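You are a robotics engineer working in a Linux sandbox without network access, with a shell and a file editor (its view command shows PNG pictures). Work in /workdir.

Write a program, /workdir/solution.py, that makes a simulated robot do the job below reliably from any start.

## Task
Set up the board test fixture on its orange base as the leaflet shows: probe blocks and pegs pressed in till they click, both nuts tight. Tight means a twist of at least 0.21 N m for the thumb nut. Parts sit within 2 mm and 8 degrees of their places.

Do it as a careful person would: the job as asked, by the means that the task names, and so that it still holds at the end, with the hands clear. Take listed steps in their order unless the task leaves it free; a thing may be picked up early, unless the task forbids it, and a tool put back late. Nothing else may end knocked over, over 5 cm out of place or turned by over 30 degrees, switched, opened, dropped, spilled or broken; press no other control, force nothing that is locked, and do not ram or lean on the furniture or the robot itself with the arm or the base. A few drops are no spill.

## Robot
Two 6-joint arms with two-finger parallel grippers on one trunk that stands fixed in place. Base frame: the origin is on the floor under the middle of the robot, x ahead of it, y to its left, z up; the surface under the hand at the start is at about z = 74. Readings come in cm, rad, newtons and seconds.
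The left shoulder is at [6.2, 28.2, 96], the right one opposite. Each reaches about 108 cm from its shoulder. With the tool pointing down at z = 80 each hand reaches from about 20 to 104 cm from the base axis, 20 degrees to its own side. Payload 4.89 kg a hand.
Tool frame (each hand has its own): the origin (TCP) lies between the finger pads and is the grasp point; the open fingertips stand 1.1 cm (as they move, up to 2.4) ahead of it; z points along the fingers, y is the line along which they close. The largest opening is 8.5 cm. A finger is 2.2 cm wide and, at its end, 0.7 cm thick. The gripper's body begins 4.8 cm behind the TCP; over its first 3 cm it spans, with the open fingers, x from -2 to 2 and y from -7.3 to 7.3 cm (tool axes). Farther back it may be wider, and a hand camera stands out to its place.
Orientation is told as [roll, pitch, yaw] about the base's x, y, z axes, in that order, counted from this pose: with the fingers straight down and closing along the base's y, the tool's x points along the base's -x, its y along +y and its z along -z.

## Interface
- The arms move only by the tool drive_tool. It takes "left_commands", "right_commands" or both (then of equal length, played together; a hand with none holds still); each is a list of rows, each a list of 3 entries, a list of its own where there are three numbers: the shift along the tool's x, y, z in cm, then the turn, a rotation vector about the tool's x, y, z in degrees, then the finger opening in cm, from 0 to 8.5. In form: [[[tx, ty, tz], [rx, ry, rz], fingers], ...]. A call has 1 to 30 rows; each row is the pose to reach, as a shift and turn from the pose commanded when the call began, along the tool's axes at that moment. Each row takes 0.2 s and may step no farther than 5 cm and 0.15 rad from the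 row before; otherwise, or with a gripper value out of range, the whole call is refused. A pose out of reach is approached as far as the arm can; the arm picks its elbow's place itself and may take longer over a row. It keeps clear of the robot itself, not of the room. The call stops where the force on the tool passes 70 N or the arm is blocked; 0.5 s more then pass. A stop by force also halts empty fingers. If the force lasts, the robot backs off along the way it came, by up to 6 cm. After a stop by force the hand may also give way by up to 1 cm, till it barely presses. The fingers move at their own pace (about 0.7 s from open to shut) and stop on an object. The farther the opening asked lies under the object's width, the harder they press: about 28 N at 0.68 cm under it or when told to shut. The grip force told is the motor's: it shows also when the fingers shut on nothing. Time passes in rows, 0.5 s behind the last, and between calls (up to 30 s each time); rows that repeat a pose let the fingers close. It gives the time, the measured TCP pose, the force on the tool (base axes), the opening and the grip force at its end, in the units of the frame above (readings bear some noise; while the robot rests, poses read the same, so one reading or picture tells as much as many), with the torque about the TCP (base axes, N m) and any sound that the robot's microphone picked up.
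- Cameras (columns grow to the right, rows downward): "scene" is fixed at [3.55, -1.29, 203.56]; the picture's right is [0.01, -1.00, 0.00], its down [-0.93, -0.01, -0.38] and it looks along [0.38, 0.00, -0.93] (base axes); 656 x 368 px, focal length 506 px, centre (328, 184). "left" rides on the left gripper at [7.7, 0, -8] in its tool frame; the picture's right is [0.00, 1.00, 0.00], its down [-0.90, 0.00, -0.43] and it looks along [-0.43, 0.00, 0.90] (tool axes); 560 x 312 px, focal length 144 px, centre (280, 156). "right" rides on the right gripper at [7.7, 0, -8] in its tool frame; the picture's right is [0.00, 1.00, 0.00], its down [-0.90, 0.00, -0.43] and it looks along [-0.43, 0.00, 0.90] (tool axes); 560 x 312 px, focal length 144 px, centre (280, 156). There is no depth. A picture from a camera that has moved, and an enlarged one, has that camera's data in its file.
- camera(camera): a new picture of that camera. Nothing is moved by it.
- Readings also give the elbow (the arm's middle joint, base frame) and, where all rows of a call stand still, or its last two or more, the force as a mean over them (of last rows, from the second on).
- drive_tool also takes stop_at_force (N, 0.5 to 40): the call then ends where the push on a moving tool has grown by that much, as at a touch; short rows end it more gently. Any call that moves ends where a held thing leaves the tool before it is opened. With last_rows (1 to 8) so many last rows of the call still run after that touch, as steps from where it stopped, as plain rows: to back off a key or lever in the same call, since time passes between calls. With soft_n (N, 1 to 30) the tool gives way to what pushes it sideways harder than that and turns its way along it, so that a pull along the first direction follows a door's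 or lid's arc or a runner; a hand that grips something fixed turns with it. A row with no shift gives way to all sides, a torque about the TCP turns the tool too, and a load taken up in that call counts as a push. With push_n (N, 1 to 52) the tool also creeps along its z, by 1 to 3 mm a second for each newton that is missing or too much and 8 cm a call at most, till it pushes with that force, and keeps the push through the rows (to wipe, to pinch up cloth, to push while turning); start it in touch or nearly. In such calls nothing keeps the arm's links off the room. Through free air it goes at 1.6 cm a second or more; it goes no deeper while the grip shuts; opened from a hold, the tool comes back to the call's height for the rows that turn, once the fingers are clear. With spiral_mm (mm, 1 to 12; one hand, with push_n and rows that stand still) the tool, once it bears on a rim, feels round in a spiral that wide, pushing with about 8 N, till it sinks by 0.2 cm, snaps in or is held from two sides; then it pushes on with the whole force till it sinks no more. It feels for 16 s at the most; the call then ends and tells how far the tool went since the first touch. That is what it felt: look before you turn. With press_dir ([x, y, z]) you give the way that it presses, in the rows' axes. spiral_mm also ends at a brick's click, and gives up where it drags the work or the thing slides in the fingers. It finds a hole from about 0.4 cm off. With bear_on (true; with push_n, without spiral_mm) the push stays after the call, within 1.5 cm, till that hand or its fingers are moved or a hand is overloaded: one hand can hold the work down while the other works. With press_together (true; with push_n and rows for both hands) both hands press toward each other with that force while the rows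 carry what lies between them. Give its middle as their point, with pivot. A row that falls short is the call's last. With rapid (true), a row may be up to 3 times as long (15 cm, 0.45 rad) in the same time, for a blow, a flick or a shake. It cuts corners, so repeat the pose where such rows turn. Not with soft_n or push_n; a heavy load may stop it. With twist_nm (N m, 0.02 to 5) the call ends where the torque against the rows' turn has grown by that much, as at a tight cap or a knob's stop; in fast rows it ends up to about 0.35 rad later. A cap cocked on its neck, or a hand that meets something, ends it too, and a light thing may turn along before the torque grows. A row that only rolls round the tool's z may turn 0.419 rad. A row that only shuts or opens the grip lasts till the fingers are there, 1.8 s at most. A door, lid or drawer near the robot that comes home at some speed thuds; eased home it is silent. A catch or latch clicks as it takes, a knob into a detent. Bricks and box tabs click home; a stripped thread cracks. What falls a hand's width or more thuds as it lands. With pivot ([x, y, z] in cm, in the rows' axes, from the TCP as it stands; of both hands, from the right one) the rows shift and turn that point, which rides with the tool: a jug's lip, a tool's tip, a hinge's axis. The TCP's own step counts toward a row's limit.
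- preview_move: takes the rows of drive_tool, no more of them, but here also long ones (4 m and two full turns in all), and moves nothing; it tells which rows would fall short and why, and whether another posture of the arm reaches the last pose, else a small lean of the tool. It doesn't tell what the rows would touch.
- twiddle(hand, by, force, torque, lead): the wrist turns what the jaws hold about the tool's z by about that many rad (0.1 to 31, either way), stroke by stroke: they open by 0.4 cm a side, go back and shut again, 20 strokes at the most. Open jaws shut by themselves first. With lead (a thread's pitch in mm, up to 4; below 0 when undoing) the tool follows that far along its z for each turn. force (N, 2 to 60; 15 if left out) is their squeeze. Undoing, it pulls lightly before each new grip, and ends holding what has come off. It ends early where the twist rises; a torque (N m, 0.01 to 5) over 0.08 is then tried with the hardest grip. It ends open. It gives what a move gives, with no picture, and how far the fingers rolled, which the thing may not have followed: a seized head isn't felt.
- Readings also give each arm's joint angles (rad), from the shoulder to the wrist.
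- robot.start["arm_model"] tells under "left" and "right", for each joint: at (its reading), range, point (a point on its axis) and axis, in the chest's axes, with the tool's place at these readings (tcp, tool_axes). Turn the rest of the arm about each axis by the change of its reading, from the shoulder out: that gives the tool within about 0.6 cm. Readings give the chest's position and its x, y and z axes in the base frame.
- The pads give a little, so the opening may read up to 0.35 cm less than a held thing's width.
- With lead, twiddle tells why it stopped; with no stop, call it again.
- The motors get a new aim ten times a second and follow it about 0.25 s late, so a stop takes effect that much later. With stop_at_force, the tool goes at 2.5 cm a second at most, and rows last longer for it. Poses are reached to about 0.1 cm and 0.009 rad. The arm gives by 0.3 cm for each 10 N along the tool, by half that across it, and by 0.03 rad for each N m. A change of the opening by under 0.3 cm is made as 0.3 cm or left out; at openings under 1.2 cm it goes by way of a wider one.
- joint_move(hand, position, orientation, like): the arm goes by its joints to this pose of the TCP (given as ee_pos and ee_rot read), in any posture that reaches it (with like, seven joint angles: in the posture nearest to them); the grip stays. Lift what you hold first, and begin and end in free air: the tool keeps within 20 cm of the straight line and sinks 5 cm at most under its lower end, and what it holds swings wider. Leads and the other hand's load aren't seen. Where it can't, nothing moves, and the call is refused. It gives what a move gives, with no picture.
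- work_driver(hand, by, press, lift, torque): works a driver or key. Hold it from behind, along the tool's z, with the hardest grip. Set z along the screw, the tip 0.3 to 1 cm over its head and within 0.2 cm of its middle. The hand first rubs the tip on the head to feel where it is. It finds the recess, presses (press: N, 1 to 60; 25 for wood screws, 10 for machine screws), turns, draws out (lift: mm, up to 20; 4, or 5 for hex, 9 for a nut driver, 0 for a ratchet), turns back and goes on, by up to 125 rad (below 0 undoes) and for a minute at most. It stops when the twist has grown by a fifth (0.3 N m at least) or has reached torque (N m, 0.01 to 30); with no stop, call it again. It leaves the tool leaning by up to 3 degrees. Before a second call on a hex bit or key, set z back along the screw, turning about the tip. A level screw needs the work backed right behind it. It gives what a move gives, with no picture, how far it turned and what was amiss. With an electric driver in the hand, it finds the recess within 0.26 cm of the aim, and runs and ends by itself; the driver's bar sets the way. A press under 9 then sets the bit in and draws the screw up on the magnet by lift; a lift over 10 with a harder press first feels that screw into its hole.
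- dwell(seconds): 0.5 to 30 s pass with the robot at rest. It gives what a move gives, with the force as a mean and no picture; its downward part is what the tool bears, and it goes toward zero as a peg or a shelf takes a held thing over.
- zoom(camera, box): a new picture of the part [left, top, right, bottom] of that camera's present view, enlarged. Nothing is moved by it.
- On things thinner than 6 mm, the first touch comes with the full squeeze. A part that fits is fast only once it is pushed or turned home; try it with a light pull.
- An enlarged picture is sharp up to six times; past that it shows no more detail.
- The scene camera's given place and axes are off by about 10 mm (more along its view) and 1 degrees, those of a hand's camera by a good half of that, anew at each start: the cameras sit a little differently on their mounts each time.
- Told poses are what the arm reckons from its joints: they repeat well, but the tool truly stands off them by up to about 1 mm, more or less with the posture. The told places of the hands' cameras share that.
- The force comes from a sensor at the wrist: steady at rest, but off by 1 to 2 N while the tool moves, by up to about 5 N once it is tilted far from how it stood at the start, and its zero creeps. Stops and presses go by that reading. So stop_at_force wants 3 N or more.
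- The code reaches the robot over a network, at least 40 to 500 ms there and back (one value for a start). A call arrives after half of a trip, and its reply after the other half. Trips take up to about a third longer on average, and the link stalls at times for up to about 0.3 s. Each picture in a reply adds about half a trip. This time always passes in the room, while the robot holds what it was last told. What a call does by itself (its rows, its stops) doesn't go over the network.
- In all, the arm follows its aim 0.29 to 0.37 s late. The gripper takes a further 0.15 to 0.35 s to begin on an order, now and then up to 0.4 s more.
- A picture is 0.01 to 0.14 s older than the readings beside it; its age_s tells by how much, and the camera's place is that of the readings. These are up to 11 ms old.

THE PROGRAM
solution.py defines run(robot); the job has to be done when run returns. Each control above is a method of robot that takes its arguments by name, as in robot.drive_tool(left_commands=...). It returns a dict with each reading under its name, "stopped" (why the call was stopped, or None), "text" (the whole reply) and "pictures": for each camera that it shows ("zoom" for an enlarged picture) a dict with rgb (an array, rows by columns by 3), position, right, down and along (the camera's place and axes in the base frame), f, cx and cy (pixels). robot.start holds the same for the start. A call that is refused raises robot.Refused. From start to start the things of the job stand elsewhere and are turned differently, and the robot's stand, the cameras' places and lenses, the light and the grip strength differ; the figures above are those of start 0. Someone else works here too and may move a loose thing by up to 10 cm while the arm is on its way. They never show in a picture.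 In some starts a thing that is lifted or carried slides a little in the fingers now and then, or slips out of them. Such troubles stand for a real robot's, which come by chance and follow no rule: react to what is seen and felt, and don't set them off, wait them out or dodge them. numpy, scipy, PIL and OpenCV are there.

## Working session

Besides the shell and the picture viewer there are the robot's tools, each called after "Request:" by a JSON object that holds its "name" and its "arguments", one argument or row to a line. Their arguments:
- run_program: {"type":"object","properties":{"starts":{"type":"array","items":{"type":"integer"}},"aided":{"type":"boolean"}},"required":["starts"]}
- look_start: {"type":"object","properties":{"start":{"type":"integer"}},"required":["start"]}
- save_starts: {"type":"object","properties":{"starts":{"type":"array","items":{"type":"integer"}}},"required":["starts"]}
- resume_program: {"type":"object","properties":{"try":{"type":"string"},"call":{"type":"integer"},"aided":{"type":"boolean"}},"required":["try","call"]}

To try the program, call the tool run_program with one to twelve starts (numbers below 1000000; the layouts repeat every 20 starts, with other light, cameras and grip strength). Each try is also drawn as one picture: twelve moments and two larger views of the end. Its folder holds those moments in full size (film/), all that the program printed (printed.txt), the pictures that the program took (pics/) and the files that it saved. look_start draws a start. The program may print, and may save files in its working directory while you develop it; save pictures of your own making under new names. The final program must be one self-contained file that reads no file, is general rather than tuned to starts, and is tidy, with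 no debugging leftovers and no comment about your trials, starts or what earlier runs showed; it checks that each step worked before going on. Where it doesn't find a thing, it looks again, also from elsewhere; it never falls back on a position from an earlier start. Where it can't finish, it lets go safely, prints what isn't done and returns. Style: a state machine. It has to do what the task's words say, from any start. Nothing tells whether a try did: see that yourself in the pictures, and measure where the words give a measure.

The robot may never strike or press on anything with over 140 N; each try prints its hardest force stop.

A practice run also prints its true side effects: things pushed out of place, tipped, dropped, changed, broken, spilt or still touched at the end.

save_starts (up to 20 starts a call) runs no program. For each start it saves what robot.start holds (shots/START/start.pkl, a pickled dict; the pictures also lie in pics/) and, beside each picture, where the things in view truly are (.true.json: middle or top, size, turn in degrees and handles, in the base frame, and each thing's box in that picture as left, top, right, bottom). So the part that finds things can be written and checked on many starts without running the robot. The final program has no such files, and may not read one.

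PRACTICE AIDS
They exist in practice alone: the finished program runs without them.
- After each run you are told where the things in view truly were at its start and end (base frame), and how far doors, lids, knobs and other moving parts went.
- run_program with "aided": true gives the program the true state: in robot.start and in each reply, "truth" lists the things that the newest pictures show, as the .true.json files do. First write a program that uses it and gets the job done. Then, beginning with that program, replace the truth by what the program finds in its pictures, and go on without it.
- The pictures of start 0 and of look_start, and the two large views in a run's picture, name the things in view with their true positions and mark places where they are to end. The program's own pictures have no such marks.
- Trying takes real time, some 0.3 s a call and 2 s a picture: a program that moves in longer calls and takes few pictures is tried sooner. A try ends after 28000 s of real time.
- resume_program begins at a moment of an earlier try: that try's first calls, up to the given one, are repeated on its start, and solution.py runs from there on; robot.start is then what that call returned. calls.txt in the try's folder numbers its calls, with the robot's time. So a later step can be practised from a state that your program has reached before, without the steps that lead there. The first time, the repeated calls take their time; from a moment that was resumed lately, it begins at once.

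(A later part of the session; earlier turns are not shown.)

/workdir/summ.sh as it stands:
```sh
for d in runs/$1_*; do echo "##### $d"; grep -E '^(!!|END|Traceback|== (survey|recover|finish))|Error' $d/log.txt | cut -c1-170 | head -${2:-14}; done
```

Request:
{"name": "run_program", "arguments": {
  "starts": [100,101,103,104,106,111,112,114,119,113,117,107],
  "aided": true
}}

```text
start 100: the program ran to its end; ended at 1108 s after 486 calls; force stops 0; side effects: none; picture: runs/029_start100/film.png
truly, at the start (base frame, cm): fixture base middle [63.7, -2.0, 79.6], turned -90.0 degrees; support post middle [53.8, 20.5, 79.0], turned -90.0 degrees; support post middle [58.4, 20.5, 79.0], turned -90.0 degrees; support post middle [63.0, 20.5, 79.0], turned -90.0 degrees; support post middle [67.6, 20.5, 79.0], turned -90.0 degrees; main board middle [69.5, -24.6, 76.4], turned 158.0 degrees; pressure bridge middle [44.9, -2.3, 76.3], turned -87.0 degrees; spacer sleeve middle [77.4, -6.2, 76.6], turned -59.0 degrees; spacer sleeve middle [43.4, -24.1, 76.6], turned 101.0 degrees; blue probe block middle [53.8, 16.0, 78.7], turned -90.0 degrees; red probe block middle [58.4, 16.0, 78.7], turned -90.0 degrees; green probe block middle [63.0, 16.0, 78.7], turned -90.0 degrees; yellow probe block middle [67.6, 16.0, 78.7], turned -90.0 degrees; pressure peg middle [53.5, 9.5, 74.6], turned 61.0 degrees; pressure peg middle [47.1, 16.4, 74.6], turned 114.0 degrees; pressure peg middle [75.2, 20.0, 74.6], turned -150.0 degrees
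truly, at the end (base frame, cm): fixture base middle [63.6, -2.0, 79.6], turned -90.0 degrees; support post middle [65.8, -8.0, 78.2], turned -90.0 degrees; support post middle [65.8, 4.0, 78.2], turned -90.0 degrees; support post middle [61.5, 4.0, 78.2], turned -90.0 degrees; support post middle [61.5, -8.0, 78.2], turned -90.0 degrees; main board middle [63.6, -2.1, 80.3], turned -90.0 degrees; pressure bridge middle [63.6, -2.0, 82.9], turned -90.0 degrees; spacer sleeve middle [63.6, 7.2, 79.8], turned -58.0 degrees; spacer sleeve middle [63.6, -11.2, 79.8], turned 96.0 degrees; blue probe block middle [64.4, -3.1, 77.9], turned -90.0 degrees; red probe block middle [64.4, 1.3, 77.9], turned -90.0 degrees; green probe block middle [62.8, -5.3, 77.9], turned -89.0 degrees; yellow probe block middle [62.9, -0.9, 77.9], turned -90.0 degrees; pressure peg middle [62.1, 2.0, 82.3], turned 82.0 degrees; pressure peg middle [62.0, -6.0, 82.3], turned 101.0 degrees; pressure peg middle [65.2, -6.0, 82.3], turned 20.0 degrees

start 101: the program ran to its end; ended at 1131 s after 505 calls; force stops 0; side effects: none; picture: runs/029_start101/film.png
truly, at the start (base frame, cm): fixture base middle [68.7, 3.0, 79.6], turned -90.0 degrees; support post middle [57.9, 25.7, 79.0], turned -88.0 degrees; support post middle [62.5, 25.9, 79.0], turned -88.0 degrees; support post middle [67.1, 26.0, 79.0], turned -88.0 degrees; support post middle [71.7, 26.2, 79.0], turned -88.0 degrees; main board middle [54.9, -31.4, 74.7], turned -177.0 degrees; pressure bridge middle [54.7, 2.0, 76.3], turned -91.0 degrees; spacer sleeve middle [79.9, -4.7, 76.6], turned 9.0 degrees; spacer sleeve middle [47.4, -8.4, 76.6], turned -162.0 degrees; blue probe block middle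 [58.1, 21.2, 78.7], turned -88.0 degrees; red probe block middle [62.7, 21.4, 78.7], turned -88.0 degrees; green probe block middle [67.3, 21.5, 78.7], turned -88.0 degrees; yellow probe block middle [71.9, 21.7, 78.7], turned -88.0 degrees; pressure peg middle [56.1, 15.4, 74.6], turned -172.0 degrees; pressure peg middle [65.8, 16.5, 74.6], turned -21.0 degrees; pressure peg middle [79.2, 11.3, 74.6], turned -115.0 degrees
truly, at the end (base frame, cm): fixture base middle [68.6, 3.0, 79.6], turned -90.0 degrees; support post middle [70.7, -3.0, 78.2], turned -90.0 degrees; support post middle [70.7, 9.0, 78.2], turned -102.0 degrees; support post middle [66.5, 9.0, 78.2], turned -75.0 degrees; support post middle [66.5, -3.0, 78.2], turned -90.0 degrees; main board middle [68.6, 3.0, 80.3], turned -90.0 degrees; pressure bridge middle [68.6, 3.0, 82.9], turned -90.0 degrees; spacer sleeve middle [68.7, 12.2, 79.8], turned -14.0 degrees; spacer sleeve middle [68.6, -6.2, 79.8], turned -162.0 degrees; blue probe block middle [69.4, 1.9, 77.9], turned -90.0 degrees; red probe block middle [69.4, 6.3, 77.9], turned -90.0 degrees; green probe block middle [67.8, -0.3, 77.9], turned -90.0 degrees; yellow probe block middle [67.8, 4.1, 77.9], turned -90.0 degrees; pressure peg middle [70.2, -1.0, 82.3], turned 168.0 degrees; pressure peg middle [67.0, 7.0, 82.3], turned -32.0 degrees; pressure peg middle [67.0, -1.0, 82.3], turned -147.0 degrees

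start 103: the program ran to its end; ended at 1184 s after 509 calls; force stops 0; side effects: none; picture: runs/029_start103/film.png
truly, at the start (base frame, cm): fixture base middle [62.1, -6.2, 79.6], turned 178.0 degrees; support post middle [43.7, 22.0, 79.0], turned -100.0 degrees; support post middle [48.3, 21.2, 79.0], turned -100.0 degrees; support post middle [52.8, 20.4, 79.0], turned -100.0 degrees; support post middle [57.3, 19.6, 79.0], turned -100.0 degrees; main board middle [65.0, -33.9, 75.8], turned 145.0 degrees; pressure bridge middle [44.7, -3.7, 76.3], turned -95.0 degrees; spacer sleeve middle [44.0, -28.2, 77.4], turned 13.0 degrees; spacer sleeve middle [38.4, -2.6, 76.6], turned -179.0 degrees; blue probe block middle [42.9, 17.6, 78.7], turned -100.0 degrees; red probe block middle [47.5, 16.8, 78.7], turned -100.0 degrees; green probe block middle [52.0, 16.0, 78.7], turned -100.0 degrees; yellow probe block middle [56.5, 15.1, 78.7], turned -100.0 degrees; pressure peg middle [63.6, 35.6, 74.6], turned 168.0 degrees; pressure peg middle [56.3, 4.3, 74.6], turned 121.0 degrees; pressure peg middle [37.0, 5.5, 74.6], turned -155.0 degrees
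truly, at the end (base frame, cm): fixture base middle [62.1, -6.2, 79.6], turned 178.0 degrees; support post middle [56.0, -8.1, 78.2], turned -107.0 degrees; support post middle [56.2, -3.9, 78.2], turned -107.0 degrees; support post middle [68.1, -8.5, 78.2], turned -107.0 degrees; support post middle [68.2, -4.3, 78.2], turned -92.0 degrees; main board middle [62.1, -6.2, 80.3], turned 178.0 degrees; pressure bridge middle [62.1, -6.2, 82.9], turned -2.0 degrees; spacer sleeve middle [52.9, -5.9, 79.8], turned 4.0 degrees; spacer sleeve middle [71.3, -6.5, 79.8], turned 180.0 degrees; blue probe block middle [61.0, -7.0, 77.9], turned 178.0 degrees; red probe block middle [65.4, -7.1, 77.9], turned 178.0 degrees; green probe block middle [58.8, -5.3, 77.9], turned 178.0 degrees; yellow probe block middle [63.2, -5.5, 77.9], turned 177.0 degrees; pressure peg middle [58.1, -7.6, 82.3], turned 91.0 degrees; pressure peg middle [58.2, -4.4, 82.3], turned 54.0 degrees; pressure peg middle [66.2, -4.7, 82.3], turned 53.0 degrees

start 104: the program ran to its end; ended at 1213 s after 481 calls; force stops 0; side effects: none; picture: runs/029_start104/film.png
truly, at the start (base frame, cm): fixture base middle [68.7, -2.0, 79.6], turned -90.0 degrees; support post middle [65.5, 22.2, 79.0], turned -106.0 degrees; support post middle [69.9, 21.0, 79.0], turned -106.0 degrees; support post middle [74.3, 19.7, 79.0], turned -106.0 degrees; support post middle [78.7, 18.4, 79.0], turned -106.0 degrees; main board middle [74.0, -22.9, 76.5], turned 166.0 degrees; pressure bridge middle [53.5, -0.9, 76.3], turned -96.0 degrees; spacer sleeve middle [49.1, -25.5, 74.9], turned -89.0 degrees; spacer sleeve middle [46.2, -23.4, 76.6], turned 12.0 degrees; blue probe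 block middle [64.2, 17.9, 78.7], turned -106.0 degrees; red probe block middle [68.7, 16.6, 78.7], turned -106.0 degrees; green probe block middle [73.1, 15.4, 78.7], turned -106.0 degrees; yellow probe block middle [77.5, 14.1, 78.7], turned -106.0 degrees; pressure peg middle [46.2, -5.5, 74.6], turned -113.0 degrees; pressure peg middle [52.4, 27.6, 74.6], turned 34.0 degrees; pressure peg middle [79.0, -2.5, 74.6], turned 37.0 degrees
truly, at the end (base frame, cm): fixture base middle [68.7, -2.0, 79.6], turned -90.0 degrees; support post middle [70.8, -8.0, 78.2], turned -105.0 degrees; support post middle [70.7, 4.0, 78.2], turned -120.0 degrees; support post middle [66.5, 4.0, 78.2], turned -105.0 degrees; support post middle [66.6, -8.0, 78.2], turned -105.0 degrees; main board middle [68.6, -2.0, 80.4], turned -89.0 degrees; pressure bridge middle [68.7, -2.1, 82.9], turned -89.0 degrees; spacer sleeve middle [68.8, -11.2, 79.8], turned -150.0 degrees; spacer sleeve middle [68.6, 7.2, 79.8], turned 7.0 degrees; blue probe block middle [69.5, -3.1, 77.9], turned -89.0 degrees; red probe block middle [69.5, 1.3, 78.0], turned -90.0 degrees; green probe block middle [67.9, -5.3, 77.9], turned -89.0 degrees; yellow probe block middle [67.9, -0.9, 77.9], turned -90.0 degrees; pressure peg middle [67.1, 1.9, 82.3], turned -105.0 degrees; pressure peg middle [70.3, 1.9, 82.3], turned 56.0 degrees; pressure peg middle [70.3, -6.1, 82.3], turned 56.0 degrees

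start 106: the program ran to its end; ended at 1276 s after 545 calls; force stops 0; side effects: none; picture: runs/029_start106/film.png
truly, at the start (base frame, cm): fixture base middle [68.7, -7.0, 79.6], turned -90.0 degrees; support post middle [58.8, 15.5, 79.0], turned -90.0 degrees; support post middle [63.4, 15.5, 79.0], turned -90.0 degrees; support post middle [68.0, 15.5, 79.0], turned -90.0 degrees; support post middle [72.6, 15.5, 79.0], turned -90.0 degrees; main board middle [75.9, -24.5, 76.4], turned 13.0 degrees; pressure bridge middle [54.7, -5.6, 76.3], turned -90.0 degrees; spacer sleeve middle [54.4, -28.9, 77.4], turned 176.0 degrees; spacer sleeve middle [60.5, -38.2, 76.6], turned -178.0 degrees; blue probe block middle [58.8, 11.0, 78.7], turned -90.0 degrees; red probe block middle [63.4, 11.0, 78.7], turned -90.0 degrees; green probe block middle [68.0, 11.0, 78.7], turned -90.0 degrees; yellow probe block middle [72.6, 11.0, 78.7], turned -90.0 degrees; pressure peg middle [54.9, 24.8, 74.6], turned -18.0 degrees; pressure peg middle [81.0, -7.4, 74.6], turned -108.0 degrees; pressure peg middle [47.9, 5.7, 74.6], turned -118.0 degrees
truly, at the end (base frame, cm): fixture base middle [68.7, -7.0, 79.6], turned -90.0 degrees; support post middle [70.8, -13.0, 78.2], turned -91.0 degrees; support post middle [70.8, -1.0, 78.2], turned -90.0 degrees; support post middle [66.6, -1.0, 78.2], turned -75.0 degrees; support post middle [66.6, -13.0, 78.2], turned -90.0 degrees; main board middle [68.7, -6.9, 80.3], turned -90.0 degrees; pressure bridge middle [68.7, -7.0, 82.9], turned -90.0 degrees; spacer sleeve middle [68.7, 2.2, 79.8], turned 175.0 degrees; spacer sleeve middle [68.7, -16.2, 79.8], turned 176.0 degrees; blue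 probe block middle [69.5, -8.1, 77.9], turned 90.0 degrees; red probe block middle [69.5, -3.7, 77.9], turned -90.0 degrees; green probe block middle [67.9, -10.3, 77.9], turned -90.0 degrees; yellow probe block middle [67.9, -5.9, 77.9], turned -90.0 degrees; pressure peg middle [70.3, -3.0, 82.3], turned 33.0 degrees; pressure peg middle [67.1, -11.0, 82.3], turned -178.0 degrees; pressure peg middle [67.1, -3.0, 82.3], turned -117.0 degrees

start 111: the program ran to its end; ended at 1099 s after 500 calls; force stops 0; side effects: none; picture: runs/029_start111/film.png
truly, at the start (base frame, cm): fixture base middle [53.7, 8.0, 79.6], turned -90.0 degrees; support post middle [43.8, 30.5, 79.0], turned -90.0 degrees; support post middle [48.4, 30.5, 79.0], turned -90.0 degrees; support post middle [53.0, 30.5, 79.0], turned -90.0 degrees; support post middle [57.6, 30.5, 79.0], turned -90.0 degrees; main board middle [57.9, -17.4, 76.1], turned -101.0 degrees; pressure bridge middle [36.3, 3.9, 76.3], turned -94.0 degrees; spacer sleeve middle [33.8, -22.9, 76.6], turned 72.0 degrees; spacer sleeve middle [33.9, -13.6, 76.6], turned -10.0 degrees; blue probe block middle [43.8, 26.0, 78.7], turned -90.0 degrees; red probe block middle [48.4, 26.0, 78.7], turned -90.0 degrees; green probe block middle [53.0, 26.0, 78.7], turned -90.0 degrees; yellow probe block middle [57.6, 26.0, 78.7], turned -90.0 degrees; pressure peg middle [39.6, 40.9, 74.6], turned 165.0 degrees; pressure peg middle [65.9, 32.5, 74.6], turned 109.0 degrees; pressure peg middle [64.9, 14.8, 74.6], turned -19.0 degrees
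truly, at the end (base frame, cm): fixture base middle [53.6, 8.0, 79.6], turned -90.0 degrees; support post middle [55.7, 2.0, 78.2], turned -90.0 degrees; support post middle [55.7, 14.1, 78.2], turned -105.0 degrees; support post middle [51.5, 14.0, 78.2], turned -89.0 degrees; support post middle [51.5, 2.0, 78.2], turned -90.0 degrees; main board middle [53.6, 8.0, 80.3], turned -90.0 degrees; pressure bridge middle [53.6, 8.0, 82.9], turned -90.0 degrees; spacer sleeve middle [53.7, -1.2, 79.8], turned 76.0 degrees; spacer sleeve middle [53.6, 17.2, 79.8], turned -3.0 degrees; blue probe block middle [54.4, 6.9, 77.9], turned -90.0 degrees; red probe block middle [54.4, 11.3, 77.9], turned -90.0 degrees; green probe block middle [52.8, 4.7, 77.9], turned -90.0 degrees; yellow probe block middle [52.8, 9.1, 77.9], turned -90.0 degrees; pressure peg middle [55.2, 4.0, 82.3], turned 170.0 degrees; pressure peg middle [52.0, 12.0, 82.3], turned 94.0 degrees; pressure peg middle [52.0, 4.0, 82.3], turned -11.0 degrees

start 112: the program ran to its end; ended at 1333 s after 559 calls; force stops 0; side effects: none; picture: runs/029_start112/film.png
truly, at the start (base frame, cm): fixture base middle [50.8, 2.7, 79.6], turned -87.0 degrees; support post middle [42.3, 23.0, 79.0], turned -92.0 degrees; support post middle [46.9, 22.8, 79.0], turned -92.0 degrees; support post middle [51.5, 22.7, 79.0], turned -92.0 degrees; support post middle [56.1, 22.5, 79.0], turned -92.0 degrees; main board middle [60.0, -20.6, 76.0], turned -175.0 degrees; pressure bridge middle [39.2, 3.0, 76.3], turned -92.0 degrees; spacer sleeve middle [34.5, -16.0, 76.6], turned -3.0 degrees; spacer sleeve middle [32.2, -24.5, 76.6], turned -164.0 degrees; blue probe block middle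 [42.1, 18.5, 78.7], turned -92.0 degrees; red probe block middle [46.7, 18.3, 78.7], turned -92.0 degrees; green probe block middle [51.3, 18.2, 78.7], turned -92.0 degrees; yellow probe block middle [55.9, 18.0, 78.7], turned -92.0 degrees; pressure peg middle [43.9, 35.1, 74.6], turned 163.0 degrees; pressure peg middle [31.5, 1.9, 74.6], turned -148.0 degrees; pressure peg middle [75.3, 23.7, 74.6], turned 138.0 degrees
truly, at the end (base frame, cm): fixture base middle [50.8, 2.7, 79.6], turned -88.0 degrees; support post middle [53.1, -3.2, 78.2], turned -88.0 degrees; support post middle [52.6, 8.8, 78.2], turned -103.0 degrees; support post middle [48.4, 8.6, 78.2], turned -87.0 degrees; support post middle [48.9, -3.4, 78.2], turned -88.0 degrees; main board middle [50.8, 2.8, 80.3], turned -88.0 degrees; pressure bridge middle [50.7, 2.7, 82.9], turned -88.0 degrees; spacer sleeve middle [50.4, 11.9, 79.8], turned -2.0 degrees; spacer sleeve middle [51.2, -6.5, 79.8], turned -169.0 degrees; blue probe block middle [51.6, 1.6, 77.9], turned -87.0 degrees; red probe block middle [51.4, 6.0, 77.9], turned -88.0 degrees; green probe block middle [50.1, -0.6, 77.9], turned -87.0 degrees; yellow probe block middle [49.9, 3.8, 77.9], turned -87.0 degrees; pressure peg middle [52.2, 6.8, 82.3], turned 40.0 degrees; pressure peg middle [49.0, 6.6, 82.3], turned -133.0 degrees; pressure peg middle [52.5, -1.2, 82.3], turned 73.0 degrees

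start 114: the program ran to its end; ended at 1147 s after 494 calls; force stops 0; side effects: none; picture: runs/029_start114/film.png
truly, at the start (base frame, cm): fixture base middle [63.7, -2.0, 79.6], turned -90.0 degrees; support post middle [48.6, 19.8, 79.0], turned -84.0 degrees; support post middle [53.2, 20.2, 79.0], turned -84.0 degrees; support post middle [57.8, 20.7, 79.0], turned -84.0 degrees; support post middle [62.3, 21.1, 79.0], turned -84.0 degrees; main board middle [71.1, -23.2, 76.0], turned 4.0 degrees; pressure bridge middle [51.0, -2.7, 76.3], turned -78.0 degrees; spacer sleeve middle [54.3, -16.6, 76.6], turned -11.0 degrees; spacer sleeve middle [41.9, 3.0, 76.6], turned -145.0 degrees; blue probe block middle [49.0, 15.3, 78.7], turned -84.0 degrees; red probe block middle [53.6, 15.7, 78.7], turned -84.0 degrees; green probe block middle [58.2, 16.2, 78.7], turned -84.0 degrees; yellow probe block middle [62.8, 16.6, 78.7], turned -84.0 degrees; pressure peg middle [71.8, 17.8, 74.6], turned -170.0 degrees; pressure peg middle [69.7, 24.1, 74.6], turned 164.0 degrees; pressure peg middle [42.9, -1.1, 74.6], turned -12.0 degrees
truly, at the end (base frame, cm): fixture base middle [63.6, -2.0, 79.6], turned -90.0 degrees; support post middle [65.7, -8.0, 78.2], turned -90.0 degrees; support post middle [61.5, -8.0, 78.2], turned -90.0 degrees; support post middle [65.7, 4.0, 78.2], turned -90.0 degrees; support post middle [61.5, 4.0, 78.2], turned 105.0 degrees; main board middle [63.6, -2.0, 80.3], turned -90.0 degrees; pressure bridge middle [63.6, -2.1, 82.9], turned -90.0 degrees; spacer sleeve middle [63.6, 7.2, 79.8], turned -17.0 degrees; spacer sleeve middle [63.6, -11.2, 79.8], turned -139.0 degrees; blue probe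 block middle [64.4, -3.1, 77.9], turned -90.0 degrees; red probe block middle [64.4, 1.3, 77.9], turned -90.0 degrees; green probe block middle [62.8, -5.3, 77.9], turned -90.0 degrees; yellow probe block middle [62.8, -0.9, 77.9], turned -90.0 degrees; pressure peg middle [65.2, -6.1, 82.3], turned 79.0 degrees; pressure peg middle [62.0, -6.1, 82.3], turned 79.0 degrees; pressure peg middle [65.2, 1.9, 82.3], turned -36.0 degrees

start 119: the program ran to its end; ended at 1365 s after 495 calls; force stops 0; side effects: none; picture: runs/029_start119/film.png
truly, at the start (base frame, cm): fixture base middle [65.9, -5.8, 79.6], turned 0.0 degrees; support post middle [53.8, 20.5, 79.0], turned -90.0 degrees; support post middle [58.4, 20.5, 79.0], turned -90.0 degrees; support post middle [63.0, 20.5, 79.0], turned -90.0 degrees; support post middle [67.6, 20.5, 79.0], turned -90.0 degrees; main board middle [66.3, -27.6, 76.5], turned -89.0 degrees; pressure bridge middle [47.4, -0.7, 76.3], turned -106.0 degrees; spacer sleeve middle [62.1, -31.7, 76.1], turned 92.0 degrees; spacer sleeve middle [48.1, -16.8, 76.6], turned 119.0 degrees; blue probe block middle [53.8, 16.0, 78.7], turned -90.0 degrees; red probe block middle [58.4, 16.0, 78.7], turned -90.0 degrees; green probe block middle [63.0, 16.0, 78.7], turned -90.0 degrees; yellow probe block middle [67.6, 16.0, 78.7], turned -90.0 degrees; pressure peg middle [58.5, 7.9, 74.6], turned 19.0 degrees; pressure peg middle [72.8, 15.2, 74.6], turned 76.0 degrees; pressure peg middle [45.7, 17.8, 74.6], turned 133.0 degrees
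truly, at the end (base frame, cm): fixture base middle [65.9, -5.8, 79.6], turned 0.0 degrees; support post middle [71.9, -3.7, 78.2], turned -90.0 degrees; support post middle [59.9, -3.8, 78.2], turned -105.0 degrees; support post middle [71.9, -7.9, 78.2], turned -102.0 degrees; support post middle [59.9, -8.0, 78.2], turned -90.0 degrees; main board middle [65.9, -5.9, 80.4], turned 0.0 degrees; pressure bridge middle [65.8, -5.9, 82.9], turned 0.0 degrees; spacer sleeve middle [75.1, -5.8, 79.8], turned -59.0 degrees; spacer sleeve middle [56.7, -5.9, 79.8], turned 112.0 degrees; blue probe block middle [67.0, -5.0, 77.9], turned -180.0 degrees; red probe block middle [62.6, -5.1, 77.9], turned 0.0 degrees; green probe block middle [69.2, -6.6, 77.9], turned 180.0 degrees; yellow probe block middle [64.8, -6.6, 78.0], turned -180.0 degrees; pressure peg middle [61.8, -7.5, 82.3], turned 13.0 degrees; pressure peg middle [69.8, -4.3, 82.3], turned 56.0 degrees; pressure peg middle [69.8, -7.5, 82.3], turned 108.0 degrees

start 113: the program ran to its end; ended at 1233 s after 497 calls; force stops 0; side effects: none; picture: runs/029_start113/film.png
truly, at the start (base frame, cm): fixture base middle [71.5, 3.1, 79.6], turned 11.0 degrees; support post middle [62.5, 20.4, 79.0], turned -91.0 degrees; support post middle [67.1, 20.3, 79.0], turned -91.0 degrees; support post middle [71.7, 20.2, 79.0], turned -91.0 degrees; support post middle [76.3, 20.1, 79.0], turned -91.0 degrees; main board middle [82.0, -30.4, 76.0], turned 63.0 degrees; pressure bridge middle [51.4, -5.8, 76.3], turned -99.0 degrees; spacer sleeve middle [76.6, -10.1, 76.6], turned -71.0 degrees; spacer sleeve middle [53.9, -33.5, 74.9], turned 177.0 degrees; blue probe block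 middle [62.4, 15.9, 78.7], turned -91.0 degrees; red probe block middle [67.0, 15.8, 78.7], turned -91.0 degrees; green probe block middle [71.6, 15.7, 78.7], turned -91.0 degrees; yellow probe block middle [76.2, 15.6, 78.7], turned -91.0 degrees; pressure peg middle [54.0, 9.7, 74.6], turned 125.0 degrees; pressure peg middle [70.8, 34.7, 74.6], turned 125.0 degrees; pressure peg middle [52.9, 16.4, 74.6], turned 126.0 degrees
truly, at the end (base frame, cm): fixture base middle [71.5, 3.1, 79.6], turned 11.0 degrees; support post middle [77.8, 2.2, 78.2], turned -94.0 degrees; support post middle [65.2, 4.1, 78.2], turned -94.0 degrees; support post middle [77.0, 6.3, 78.2], turned -94.0 degrees; support post middle [66.0, -0.1, 78.2], turned -79.0 degrees; main board middle [71.6, 3.1, 80.3], turned 11.0 degrees; pressure bridge middle [71.4, 3.1, 82.9], turned -169.0 degrees; spacer sleeve middle [62.4, 1.4, 79.8], turned -69.0 degrees; spacer sleeve middle [80.5, 4.8, 79.8], turned 132.0 degrees; blue probe block middle [72.4, 4.1, 77.9], turned -169.0 degrees; red probe block middle [68.1, 3.2, 77.9], turned -169.0 degrees; green probe block middle [74.9, 2.9, 77.9], turned -169.0 degrees; yellow probe block middle [70.6, 2.1, 77.9], turned -169.0 degrees; pressure peg middle [75.1, 5.4, 82.3], turned 119.0 degrees; pressure peg middle [67.2, 3.9, 82.3], turned 120.0 degrees; pressure peg middle [75.7, 2.2, 82.3], turned 126.0 degrees

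start 117: the program ran to its end; ended at 1238 s after 499 calls; force stops 0; side effects: none; picture: runs/029_start117/film.png
truly, at the start (base frame, cm): fixture base middle [56.6, 6.4, 79.6], turned -45.0 degrees; support post middle [41.6, 28.8, 79.0], turned -92.0 degrees; support post middle [46.2, 28.7, 79.0], turned -92.0 degrees; support post middle [50.8, 28.5, 79.0], turned -92.0 degrees; support post middle [55.4, 28.3, 79.0], turned -92.0 degrees; main board middle [55.1, -18.4, 76.5], turned -78.0 degrees; pressure bridge middle [36.6, 5.6, 76.3], turned -74.0 degrees; spacer sleeve middle [67.3, -11.2, 76.6], turned -67.0 degrees; spacer sleeve middle [62.2, -9.2, 76.6], turned -109.0 degrees; blue probe block middle [41.4, 24.3, 78.7], turned -92.0 degrees; red probe block middle [46.0, 24.2, 78.7], turned -92.0 degrees; green probe block middle [50.6, 24.0, 78.7], turned -92.0 degrees; yellow probe block middle [55.2, 23.8, 78.7], turned -92.0 degrees; pressure peg middle [63.7, 30.4, 74.6], turned 111.0 degrees; pressure peg middle [32.3, 30.6, 74.6], turned 67.0 degrees; pressure peg middle [35.0, 42.2, 74.6], turned 152.0 degrees
truly, at the end (base frame, cm): fixture base middle [56.6, 6.4, 79.6], turned -45.0 degrees; support post middle [62.3, 3.7, 78.2], turned -89.0 degrees; support post middle [59.4, 0.7, 78.2], turned -89.0 degrees; support post middle [53.8, 12.1, 78.2], turned -104.0 degrees; support post middle [50.8, 9.2, 78.2], turned -89.0 degrees; main board middle [56.6, 6.4, 80.3], turned -44.0 degrees; pressure bridge middle [56.6, 6.4, 82.9], turned -45.0 degrees; spacer sleeve middle [63.1, 0.0, 79.8], turned -72.0 degrees; spacer sleeve middle [50.0, 12.9, 79.8], turned -114.0 degrees; blue probe block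 middle [57.9, 6.2, 77.9], turned -44.0 degrees; red probe block middle [54.8, 9.3, 77.9], turned -45.0 degrees; green probe block middle [58.4, 3.5, 77.9], turned -44.0 degrees; yellow probe block middle [55.2, 6.6, 77.9], turned -44.0 degrees; pressure peg middle [54.8, 10.4, 82.3], turned 51.0 degrees; pressure peg middle [58.3, 2.5, 82.3], turned 51.0 degrees; pressure peg middle [52.6, 8.1, 82.3], turned 171.0 degrees

start 107: the program ran to its end; ended at 1597 s after 619 calls; force stops 0; side effects: none; picture: runs/029_start107/film.png
truly, at the start (base frame, cm): fixture base middle [53.7, 3.0, 79.6], turned -90.0 degrees; support post middle [43.8, 25.5, 79.0], turned -90.0 degrees; support post middle [48.4, 25.5, 79.0], turned -90.0 degrees; support post middle [53.0, 25.5, 79.0], turned -90.0 degrees; support post middle [57.6, 25.5, 79.0], turned -90.0 degrees; main board middle [60.6, -14.4, 76.2], turned -3.0 degrees; pressure bridge middle [36.2, 5.3, 76.3], turned -110.0 degrees; spacer sleeve middle [64.2, 2.5, 76.6], turned 9.0 degrees; spacer sleeve middle [44.1, -10.2, 76.6], turned -47.0 degrees; blue probe block middle [43.8, 21.0, 78.7], turned -90.0 degrees; red probe block middle [48.4, 21.0, 78.7], turned -90.0 degrees; green probe block middle [53.0, 21.0, 78.7], turned -90.0 degrees; yellow probe block middle [57.6, 21.0, 78.7], turned -90.0 degrees; pressure peg middle [54.3, 16.7, 74.6], turned 171.0 degrees; pressure peg middle [34.4, 35.4, 74.6], turned -3.0 degrees; pressure peg middle [45.8, 15.4, 74.6], turned 86.0 degrees
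truly, at the end (base frame, cm): fixture base middle [53.6, 3.0, 79.6], turned -90.0 degrees; support post middle [55.7, -3.0, 78.2], turned -90.0 degrees; support post middle [51.5, -3.0, 78.2], turned -90.0 degrees; support post middle [55.8, 9.0, 78.2], turned -91.0 degrees; support post middle [51.5, 9.0, 78.2], turned -76.0 degrees; main board middle [53.6, 3.1, 80.3], turned -90.0 degrees; pressure bridge middle [53.7, 3.1, 82.9], turned -90.0 degrees; spacer sleeve middle [53.7, 12.2, 79.8], turned 0.0 degrees; spacer sleeve middle [53.6, -6.1, 79.8], turned 5.0 degrees; blue probe block middle [54.4, 1.9, 77.9], turned -90.0 degrees; red probe block middle [54.4, 6.3, 77.9], turned -90.0 degrees; green probe block middle [52.8, -0.3, 77.9], turned -90.0 degrees; yellow probe block middle [52.8, 4.1, 77.9], turned -90.0 degrees; pressure peg middle [52.1, 7.1, 82.3], turned 80.0 degrees; pressure peg middle [52.1, -0.9, 82.3], turned 35.0 degrees; pressure peg middle [55.3, -1.0, 82.3], turned -83.0 degrees
```

```bash
cd /workdir && bash summ.sh 029 20; grep -c "leant on" runs/029*/log.txt; grep -h "^END" runs/029*/log.txt
```

```text
##### runs/029_start100
== survey [red block 0] t=38 cpu=2 call=28
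== finish [ 18] t=1102 cpu=60 call=484
END left 0 clock 1107.5
##### runs/029_start101
== survey [red block 0] t=38 cpu=2 call=28
== finish [ 18] t=1126 cpu=60 call=503
END left 0 clock 1131.0
##### runs/029_start103
== survey [red block 0] t=38 cpu=2 call=28
!! The peg isn't home yet.
== finish [ 18] t=1179 cpu=60 call=507
END left 0 clock 1183.8
##### runs/029_start104
== survey [red block 0] t=46 cpu=2 call=28
== finish [ 18] t=1207 cpu=58 call=479
END left 0 clock 1212.5
##### runs/029_start106
== survey [red block 0] t=39 cpu=2 call=28
!! carry: the left arm was stopped: stopped in row 5 (left hand): the held thing left the tool; the commanded pose is now the measured one
== recover [blue block 2] t=166 cpu=27 call=103
!! The blue block isn't in its place; looking for it.
== survey [blue block 2] t=172 cpu=27 call=108
== finish [ 18] t=1270 cpu=109 call=543
END left 0 clock 1275.6
##### runs/029_start107
== survey [red block 0] t=52 cpu=2 call=28
!! No board is within reach; looking again.
== survey [board 8] t=403 cpu=35 call=204
!! The sleeve is not where it was seen; looking again.
== survey [sleeve 10] t=596 cpu=99 call=294
!! The sleeve is not where it was seen; looking again.
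== survey [sleeve 10] t=669 cpu=146 call=326
!! The peg is not where it was seen; looking again.
== survey [peg 17] t=1482 cpu=206 call=563
== finish [ 18] t=1591 cpu=222 call=617
END left 0 clock 1597.1
##### runs/029_start111
== survey [red block 0] t=38 cpu=2 call=28
== finish [ 18] t=1095 cpu=67 call=498
END left 0 clock 1099.4
##### runs/029_start112
== survey [red block 0] t=40 cpu=2 call=28
!! No bridge is within reach; looking again.
== survey [bridge 11] t=468 cpu=46 call=278
!! The nut is not where it was seen; looking again.
== survey [nut 13] t=785 cpu=80 call=360
== finish [ 18] t=1329 cpu=118 call=557
END left 0 clock 1333.4
##### runs/029_start113
== survey [red block 0] t=42 cpu=2 call=30
== finish [ 18] t=1227 cpu=58 call=495
END left 0 clock 1232.5
##### runs/029_start114
== survey [red block 0] t=39 cpu=2 call=28
== finish [ 18] t=1142 cpu=62 call=492
END left 0 clock 1146.5
##### runs/029_start117
== survey [red block 0] t=42 cpu=2 call=28
!! pick: the right arm fell short of its aim
== recover [peg 16] t=1056 cpu=55 call=399
== survey [peg 16] t=1060 cpu=55 call=402
== finish [ 18] t=1232 cpu=76 call=497
END left 0 clock 1237.7
##### runs/029_start119
== survey [red block 0] t=49 cpu=2 call=28
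!! The sleeve is not where it was seen; looking again.
== survey [sleeve 10] t=492 cpu=47 call=255
== finish [ 18] t=1359 cpu=94 call=493
END left 0 clock 1365.3
runs/029_start100/log.txt:0
runs/029_start101/log.txt:0
runs/029_start103/log.txt:0
runs/029_start104/log.txt:0
runs/029_start106/log.txt:0
runs/029_start107/log.txt:0
runs/029_start111/log.txt:0
runs/029_start112/log.txt:0
runs/029_start113/log.txt:0
runs/029_start114/log.txt:0
runs/029_start117/log.txt:0
runs/029_start119/log.txt:0
END left 0 clock 1107.5
END left 0 clock 1131.0
END left 0 clock 1183.8
END left 0 clock 1212.5
END left 0 clock 1275.6
END left 0 clock 1597.1
END left 0 clock 1099.4
END left 0 clock 1333.4
END left 0 clock 1232.5
END left 0 clock 1146.5
END left 0 clock 1237.7
END left 0 clock 1365.3
```

```bash
cd /workdir && cat story.sh; echo ----107; grep -n -v "^      #" runs/029_start107/log.txt | sed -n '/== choose \[board/,/== choose \[bridge/p' | cut -c1-190 | head -120
```

```text
# story.sh RUN_START from_call to_call : decisions only
awk -v a=$2 -v b=$3 '/^ +#[0-9]+ /{n=substr($1,2)+0} n>=a && n<=b' runs/0${1%_*}_start${1#*_}/log.txt | grep -E "^(!!|\\$\\$|    (plan|refit|misfit)|        ${4:-post})|spiral|stopped|drive_tool 1  .* g=[1-9]" | grep -v "on purpose" | sed 's/the left tool went since the first touch//; s/the right tool went since the first touch//; s/ tilt 90.0//; s/ Mz=[-0-9.]*//; s/{[^}]*}//; s/  */ /g' | cut -c1-150 | uniq
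----107
327:== choose [board 8] t=403 cpu=35 call=204
328:    plan: False
329:!! No board is within reach; looking again.
330:== survey [board 8] t=403 cpu=35 call=204
356:    follow_base: True [53.69  3.1  77.2 ] yaw -90.0 tilt 0.0
357:    take_stock: 
358:        tray [50.69 25.62 77.9 ] yaw 0.0 tilt 0.0 0.88
359:        bridge [36.24  5.38 76.8 ] yaw 69.8 tilt 0.0 0.84
360:        plate [ 43.25 -19.4   74.8 ] yaw -0.1 tilt 0.0 0.70
361:        board [ 60.54 -14.06  75.78] yaw -2.6 tilt 21.4 0.79
362:        nut [63.65 -6.8  75.4 ] yaw -10.8 tilt 0.0 0.83
363:        nut [ 62.69 -28.23  75.4 ] yaw -11.7 tilt 0.0 0.82
364:        sleeve [64.22  2.57 79.2 ] yaw 8.7 tilt 0.0 0.76
365:        peg [45.62 13.02 74.87] yaw 86.1 tilt 83.0 0.72
366:        peg [66.15  9.81 74.87] yaw 106.2 tilt 83.0 0.72
367:        sleeve [ 44.09 -10.08  79.2 ] yaw 11.8 tilt 0.0 0.70
368:        peg [31.88 35.7  74.87] yaw -2.8 tilt 83.0 0.68
369:        peg [56.8  17.13 74.87] yaw -178.8 tilt 83.0 0.49
370:== choose [board 8] t=435 cpu=85 call=229
371:    plan: True right board at [ 60.57 -14.26  76.29] tilt 0 w 1.8 open 3.0 cost 0.17 final True [53.69  3.1  79.8 ]
372:== locate [board 8] t=435 cpu=85 call=229
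376:    refit: True board [ 60.53 -14.02  75.7 ] yaw -2.8 tilt 21.5 score 0.62
377:    plan: True right board at [ 60.55 -14.22  76.21] tilt 0 w 1.8 open 3.0 cost 0.06 final True [53.69  3.1  79.8 ]
380:    refit: True board [ 60.54 -13.99  75.7 ] yaw -2.9 tilt 21.5 score 0.79
381:== pick [board 8] t=475 cpu=85 call=234
388:== carry [board 8] t=486 cpu=85 call=240
391:    follow_base: True [53.68  3.16 77.2 ] yaw -90.1 tilt 0.0
393:== seat [board 8] t=493 cpu=85 call=243
399:== check [board 8] t=503 cpu=85 call=248
401:    misfit: 0.0978365352443471 board [53.7   3.21 79.89] yaw -90.3 tilt 0.0 score 0.72
402:== choose [sleeve 9] t=503 cpu=86 call=249
403:    plan: True right peg at [54.32 17.08 74.56] tilt 203 w 5.05 open 7.2 cost 1.58 final False [65.99 17.77 74.87]
404:== locate [sleeve 9] t=503 cpu=87 call=249
408:    refit: False peg [56.8  17.13 74.87] yaw -178.8 tilt 83.0 score 0.49
411:    refit: True peg [56.73 16.48 74.8 ] yaw -178.5 tilt 83.5 score 0.53
412:    plan: True right peg at [54.27 16.85 74.52] tilt 203 w 5.05 open 5.8 cost 1.91 final False [65.99 17.77 74.87]
415:    refit: True peg [56.69 16.45 74.9 ] yaw -179.5 tilt 82.8 score 0.59
416:== pick [sleeve 9] t=520 cpu=90 call=256
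422:== carry [sleeve 9] t=529 cpu=90 call=261
424:== seat [sleeve 9] t=534 cpu=90 call=262
430:== choose [sleeve 9] t=542 cpu=90 call=267
431:    plan: True right sleeve at [64.22  2.57 76.6 ] tilt 0 w 1.8 open 3.0 cost 0.10 final True [53.69 12.36 82.4 ]
432:== locate [sleeve 9] t=542 cpu=92 call=267
435:    refit: True sleeve [64.18  2.63 79.2 ] yaw 8.7 tilt 0.0 score 0.64
436:    plan: True right sleeve at [64.18  2.63 76.6 ] tilt 0 w 1.8 open 3.0 cost 0.06 final True [53.69 12.36 82.4 ]
439:    refit: True sleeve [64.18  2.63 79.2 ] yaw 8.7 tilt 0.0 score 0.64
440:== pick [sleeve 9] t=549 cpu=93 call=271
447:== carry [sleeve 9] t=560 cpu=93 call=277
450:    follow_base: True [53.72  3.14 77.2 ] yaw -90.0 tilt 0.0
452:== seat [sleeve 9] t=565 cpu=93 call=280
460:== check [sleeve 9] t=585 cpu=93 call=287
462:    misfit: 0.06988129788699424 sleeve [53.69 12.39 82.44] yaw -90.0 tilt 0.0 score 0.57
463:== choose [sleeve 10] t=585 cpu=93 call=288
464:    plan: True right sleeve at [ 44.09 -10.08  76.6 ] tilt 0 w 1.8 open 3.0 cost 0.13 final True [53.72 -6.06 82.4 ]
465:== locate [sleeve 10] t=585 cpu=95 call=288
468:    refit: True sleeve [ 44.05 -10.08  79.2 ] yaw 11.8 tilt 0.0 score 0.37
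471:    refit: True sleeve [ 44.05 -10.07  79.2 ] yaw 11.8 tilt 0.0 score 0.40
472:    plan: True right sleeve at [ 44.05 -10.07  76.6 ] tilt 0 w 1.8 open 3.0 cost 0.53 final True [53.72 -6.06 82.4 ]
475:    refit: False sleeve [ 44.05 -10.07  79.2 ] yaw 11.8 tilt 0.0 score 0.40
476:!! The sleeve is not where it was seen; looking again.
477:== survey [sleeve 10] t=596 cpu=99 call=294
503:    follow_base: True [53.7  3.1 77.2] yaw -90.0 tilt 0.0
504:    take_stock: 
505:        tray [50.67 25.55 77.9 ] yaw 0.1 tilt 0.0 0.84
506:        bridge [36.24  5.4  76.8 ] yaw 69.7 tilt 0.0 0.90
507:        plate [ 43.26 -19.43  74.8 ] yaw 0.0 tilt 0.0 0.69
508:        nut [63.67 -6.8  75.4 ] yaw 12.3 tilt 0.0 0.84
509:        nut [ 62.73 -28.26  75.4 ] yaw -9.7 tilt 0.0 0.78
510:        peg [66.03 18.03 74.87] yaw 93.2 tilt 83.0 0.73
511:        peg [66.2   9.84 74.87] yaw 106.2 tilt 83.0 0.71
512:        peg [45.66 13.05 74.87] yaw 86.0 tilt 83.0 0.68
513:        peg [31.89 35.74 74.87] yaw -4.1 tilt 83.0 0.66
514:        sleeve [ 44.09 -10.09  79.2 ] yaw -8.0 tilt 0.0 0.48
515:== choose [sleeve 10] t=627 cpu=141 call=319
516:    plan: True right sleeve at [ 44.09 -10.09  76.6 ] tilt 0 w 1.8 open 3.0 cost 0.30 final True [53.7 -6.1 82.4]
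517:== locate [sleeve 10] t=627 cpu=143 call=319
521:    refit: False sleeve [ 44.09 -10.09  79.2 ] yaw -8.0 tilt 0.0 score 0.48
524:    refit: True sleeve [ 44.03 -10.09  79.2 ] yaw -8.0 tilt 0.0 score 0.51
525:    plan: True right sleeve at [ 44.03 -10.09  76.6 ] tilt 0 w 1.8 open 3.0 cost 0.11 final True [53.7 -6.1 82.4]
528:    refit: False sleeve [ 44.03 -10.09  79.2 ] yaw -8.0 tilt 0.0 score 0.51
529:!! The sleeve is not where it was seen; looking again.
530:== survey [sleeve 10] t=669 cpu=146 call=326
550:    follow_base: True [53.67  3.13 77.2 ] yaw -90.0 tilt 0.0
551:    take_stock: 
552:        tray [50.65 25.57 77.9 ] yaw 0.1 tilt 0.0 0.89
553:        bridge [36.22  5.37 76.8 ] yaw 69.7 tilt 0.0 0.89
554:        plate [ 43.27 -19.43  74.8 ] yaw -0.1 tilt 0.0 0.67
555:        nut [63.67 -6.8  75.4 ] yaw 11.0 tilt 0.0 0.83
556:        nut [ 62.72 -28.26  75.4 ] yaw 12.6 tilt 0.0 0.82
557:        peg [45.65 13.01 74.87] yaw 86.0 tilt 83.0 0.73
558:        peg [66.02 17.97 74.87] yaw 93.7 tilt 83.0 0.72
559:        peg [66.15  9.83 74.87] yaw 106.3 tilt 83.0 0.71
560:        peg [31.89 35.69 74.87] yaw -2.7 tilt 83.0 0.71
561:        sleeve [ 44.1  -10.09  79.2 ] yaw -5.9 tilt 0.0 0.36
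562:== choose [sleeve 10] t=696 cpu=183 call=345
563:    plan: True right sleeve at [ 44.1  -10.09  76.6 ] tilt 0 w 1.8 open 3.0 cost 0.75 final True [53.67 -6.07 82.4 ]
564:== locate [sleeve 10] t=696 cpu=184 call=345
568:    refit: False sleeve [ 44.1  -10.09  79.2 ] yaw -5.9 tilt 0.0 score 0.36
571:    refit: True sleeve [ 44.04 -10.09  79.2 ] yaw -5.9 tilt 0.0 score 0.54
572:    plan: True right sleeve at [ 44.04 -10.09  76.6 ] tilt 0 w 1.8 open 3.0 cost 0.06 final True [53.67 -6.07 82.4 ]
575:    refit: True sleeve [ 44.05 -10.06  79.2 ] yaw -5.9 tilt 0.0 score 0.41
576:== pick [sleeve 10] t=738 cpu=187 call=352
582:== carry [sleeve 10] t=749 cpu=187 call=357
585:    follow_base: True [53.71  3.12 77.2 ] yaw -90.0 tilt 0.0
587:== seat [sleeve 10] t=756 cpu=188 call=360
595:== check [sleeve 10] t=782 cpu=188 call=367
597:    misfit: 0.108105826772199 sleeve [53.62 -6.03 82.44] yaw -90.0 tilt 0.0 score 0.72
598:== choose [bridge 11] t=782 cpu=188 call=368
```

```bash
cd /workdir && echo ----117; grep -n -B22 -A8 "fell short" runs/029_start117/log.txt | cut -c1-260; echo ----103; grep -n -B22 -A22 "isn't home" runs/029_start103/log.txt | cut -c1-230
```

```text
----117
609-      #387 drive_tool 1  t=1030 l p=[54.81 10.53 89.33] F=[-0.3  0.3  0.2] Mz=0.03 w=0.00 g=23 
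610-      #388 drive_tool 15 {'stop_at_force': 24} t=1034 l p=[54.83 10.46 87.13] F=[-3.2  1.2 16.7] Mz=0.04 w=0.00 g=18 heard: snap
611-      #389 drive_tool 2  t=1036 l p=[54.75 10.56 90.76] F=[-0.4  0.3 -0.7] Mz=0.02 w=0.00 g=23 
612-== check [peg 15] t=1036 cpu=53 call=389
613-      #390 drive_tool 1  t=1037 l p=[54.76 10.56 90.78] F=[-0.4  0.4 -0.8] Mz=0.01 w=3.00 g=0 
614-      #391 pic 94 left
615-    misfit: 0.0834892614967875 peg [54.89 10.49 84.85] yaw -44.7 tilt 0.0 score 0.77
616-== choose [peg 16] t=1037 cpu=53 call=391
617-    plan: True right peg at [32.34 30.75 74.56] tilt 30 w 1.4 open 2.6 cost 1.60 final True [58.26  2.61 84.8 ]
618-== locate [peg 16] t=1037 cpu=54 call=391
619-      #392 drive_tool 21  t=1043 l p=[ 38.05  50.02 103.96] F=[-0.4  0.2 -0.3] Mz=0.03 w=3.00 g=0 
620-      #393 drive_tool 22  t=1049 r p=[39.81 25.05 85.61] F=[-0.5  2.   0.1] Mz=0.03 w=4.17 g=0 
621-      #394 pic 95 right
622-    refit: True peg [31.33 28.58 74.87] yaw 67.4 tilt 83.0 score 0.70
623-    plan: True right peg at [32.27 30.87 74.56] tilt 30 w 1.4 open 2.6 cost 1.15 final True [58.26  2.61 84.8 ]
624-      #395 drive_tool 8  t=1052 r p=[30.04 25.6  78.68] F=[-0.8  3.4  2.2] Mz=-0.18 w=2.65 g=0 
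625-      #396 pic 96 right
626-    refit: True peg [31.35 28.53 74.95] yaw 67.4 tilt 82.2 score 0.76
627-== pick [peg 16] t=1052 cpu=54 call=396
628-      #397 drive_tool 1  t=1053 r p=[30.33 25.93 78.48] F=[-1.6  4.5  1.5] Mz=-0.31 w=2.65 g=0 
629-      #398 drive_tool 7 {'stop_at_force': 8} t=1055 r p=[30.82 27.07 77.55] F=[-1.   3.8  1.3] Mz=-0.21 w=2.65 g=0 
630-      #399 drive_tool 1  t=1056 r p=[30.81 27.07 77.54] F=[-1.2  4.   1.3] Mz=-0.24 w=2.65 g=0 
631:!! pick: the right arm fell short of its aim
632-== recover [peg 16] t=1056 cpu=55 call=399
633-      #400 dwell 0 {'seconds': 1.0} t=1058 r p=[30.81 27.07 77.54] F=[-0.8  3.5  1.3] Mz=-0.18 w=2.65 g=0 
634-      #401 drive_tool 1  t=1059 r p=[30.81 27.07 77.54] F=[-1.1  3.8  1.3] Mz=-0.22 w=2.65 g=0 
635-      #402 drive_tool 3  t=1060 r p=[29.68 24.41 79.74] F=[-1.   4.8  0.8] Mz=-0.27 w=2.65 g=0 
636-== survey [peg 16] t=1060 cpu=55 call=402
637-      #403 drive_tool 24  t=1066 r p=[ 38.06 -49.85 104.26] F=[-0.6  0.9 -0.3] Mz=0.00 w=2.65 g=0 
638-      #404 drive_tool 10  t=1069 r p=[ 38.29 -31.52  97.87] F=[-0.5  0.6 -0.2] Mz=0.02 w=2.65 g=0 
639-      #405 pic 97 left
----103
575-      #368 drive_tool 1  t=952 r p=[66.27 -3.03 89.55] F=[-1.4  0.4  0.1] Mz=0.11 w=1.39 g=34 
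576-      #369 drive_tool 1  t=953 r p=[66.27 -3.15 89.53] F=[-1.3  0.8 -0.2] Mz=0.09 w=1.39 g=34 
577-      #370 drive_tool 1  t=954 r p=[66.26 -3.14 89.52] F=[-1.2  0.9  0. ] Mz=0.09 w=1.39 g=34 
578-      #371 drive_tool 22 {'stop_at_force': 7} t=956 r p=[66.32 -3.07 88.9 ] F=[-1.3  0.4  1.2] Mz=0.10 w=1.39 g=35 stopped in row 9 (right hand): force; 
579-      #372 drive_tool 2 {'push_n': 5, 'spiral_mm': 4} t=962 r p=[66.22 -3.25 88.01] F=[-2.   1.3  0.3] Mz=0.12 w=1.39 g=35 the right tool went since the first touch: [-0.08, -0.17, -0.87]|stopped in row 2 (right hand): it sank
580-      #373 drive_tool 11 {'stop_at_force': 7} t=963 r p=[66.22 -3.23 87.96] F=[-0.5  1.5 -0.7] Mz=0.06 w=1.39 g=34 stopped in row 3 (right hand): force; 
581-      #374 drive_tool 9 {'stop_at_force': 12} t=964 r p=[66.25 -3.21 87.93] F=[-0.8  4.3 -1.2] Mz=0.10 w=1.39 g=35 stopped in row 3 (right hand): force; 
582-      #375 drive_tool 1  t=965 r p=[66.25 -3.22 87.94] F=[-0.8  4.2 -2. ] Mz=0.13 w=1.39 g=35 
583-      #376 drive_tool 1  t=966 r p=[66.24 -3.31 87.93] F=[-1.6  1.2 -0.2] Mz=0.15 w=2.23 g=0 
584-      #377 drive_tool 3  t=968 r p=[66.33 -1.53 91.02] F=[-1.5  0.4 -0.7] Mz=0.11 w=2.28 g=0 
585-== press [peg 14] t=968 cpu=48 call=377
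586-      #378 drive_tool 6  t=970 r p=[66.21 -4.79 91.63] F=[ 0.1  0.3 -0.4] Mz=0.00 w=0.00 g=28 
587-      #379 drive_tool 1  t=970 r p=[66.22 -4.77 90.51] F=[-0.4 -0.1 -0.4] Mz=-0.02 w=0.00 g=28 
588-      #380 drive_tool 19 {'stop_at_force': 24} t=974 r p=[66.29 -4.79 88.6 ] F=[ 0.2 -0.3  0.1] Mz=-0.01 w=0.00 g=24 stopped in row 13 (right hand): force; 
589-      #381 drive_tool 1  t=975 r p=[66.18 -4.74 90.74] F=[-0.3 -0.1 -0.2] Mz=-0.02 w=0.00 g=28 
590-== check [peg 14] t=975 cpu=48 call=381
591-      #382 drive_tool 1  t=976 r p=[66.18 -4.74 90.76] F=[-0.3 -0.4 -0.3] Mz=-0.03 w=3.00 g=0 
592-      #383 pic 89 right
593-    misfit: 1.5587538679988298 peg [66.25 -4.65 86.36] yaw 177.9 tilt 0.0 score 0.75
594-      #384 drive_tool 4  t=978 r p=[59.22 -6.89 95.01] F=[-0.4  0.4  0.3] Mz=-0.01 w=3.00 g=0 
595-      #385 pic 90 right
596-    misfit: 1.422423312878734 peg [66.24 -4.8  86.22] yaw 177.9 tilt 0.0 score 0.67
597:!! The peg isn't home yet.
598-== press [peg 14] t=978 cpu=48 call=385
599-      #386 drive_tool 5  t=980 r p=[66.22 -4.74 90.37] F=[-0.1  0.3 -0.2] Mz=-0.02 w=0.00 g=28 
600-      #387 drive_tool 1  t=981 r p=[66.25 -4.75 89.39] F=[-0.2 -0.4 -0.5] Mz=0.00 w=0.00 g=28 
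601-      #388 drive_tool 15 {'stop_at_force': 24} t=985 r p=[66.28 -4.72 87.1 ] F=[-2.3 -1.1 15.2] Mz=0.01 w=0.00 g=25 heard: snap
602-      #389 drive_tool 2  t=986 r p=[66.24 -4.74 90.78] F=[-0.2  0.3 -0.4] Mz=-0.03 w=0.00 g=28 
603-== check [peg 14] t=986 cpu=48 call=389
604-      #390 drive_tool 1  t=987 r p=[66.24 -4.73 90.79] F=[-0.1  0.3 -0.8] Mz=-0.03 w=3.00 g=0 
605-      #391 pic 91 right
606-    misfit: 0.10778677391559417 peg [66.3  -4.67 84.86] yaw 177.9 tilt 0.0 score 0.78
607-== choose [peg 15] t=987 cpu=48 call=391
608-    plan: True left peg at [62.96 10.07 74.56] tilt 45 w 1.4 open 2.6 cost 0.62 final True [66.12 -7.93 84.8 ]
609-== locate [peg 15] t=987 cpu=49 call=391
610-      #392 drive_tool 16  t=992 r p=[ 37.97 -49.99 103.94] F=[ 0.   0.  -0.3] Mz=0.00 w=3.00 g=0 
611-      #393 drive_tool 15  t=996 l p=[66.58 16.72 86.89] F=[2.2 0.5 1.4] Mz=0.03 w=2.16 g=0 
612-      #394 pic 92 left
613-    refit: True peg [65.39  9.83 74.87] yaw 174.8 tilt 83.0 score 0.64
614-    plan: True left peg at [62.92 10.05 74.56] tilt 45 w 1.4 open 2.6 cost 0.38 final True [66.12 -7.93 84.8 ]
615-      #395 drive_tool 8  t=999 l p=[67.55  9.59 79.63] F=[ 1.  -0.4  0.8] Mz=0.04 w=2.57 g=0 
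616-      #396 pic 93 left
617-    refit: True peg [65.4   9.83 74.87] yaw 174.8 tilt 83.0 score 0.64
618-== pick [peg 15] t=999 cpu=50 call=396
619-      #397 drive_tool 1  t=1000 l p=[67.36  9.71 79.26] F=[1.4 0.  0.8] Mz=0.09 w=2.57 g=0 
```

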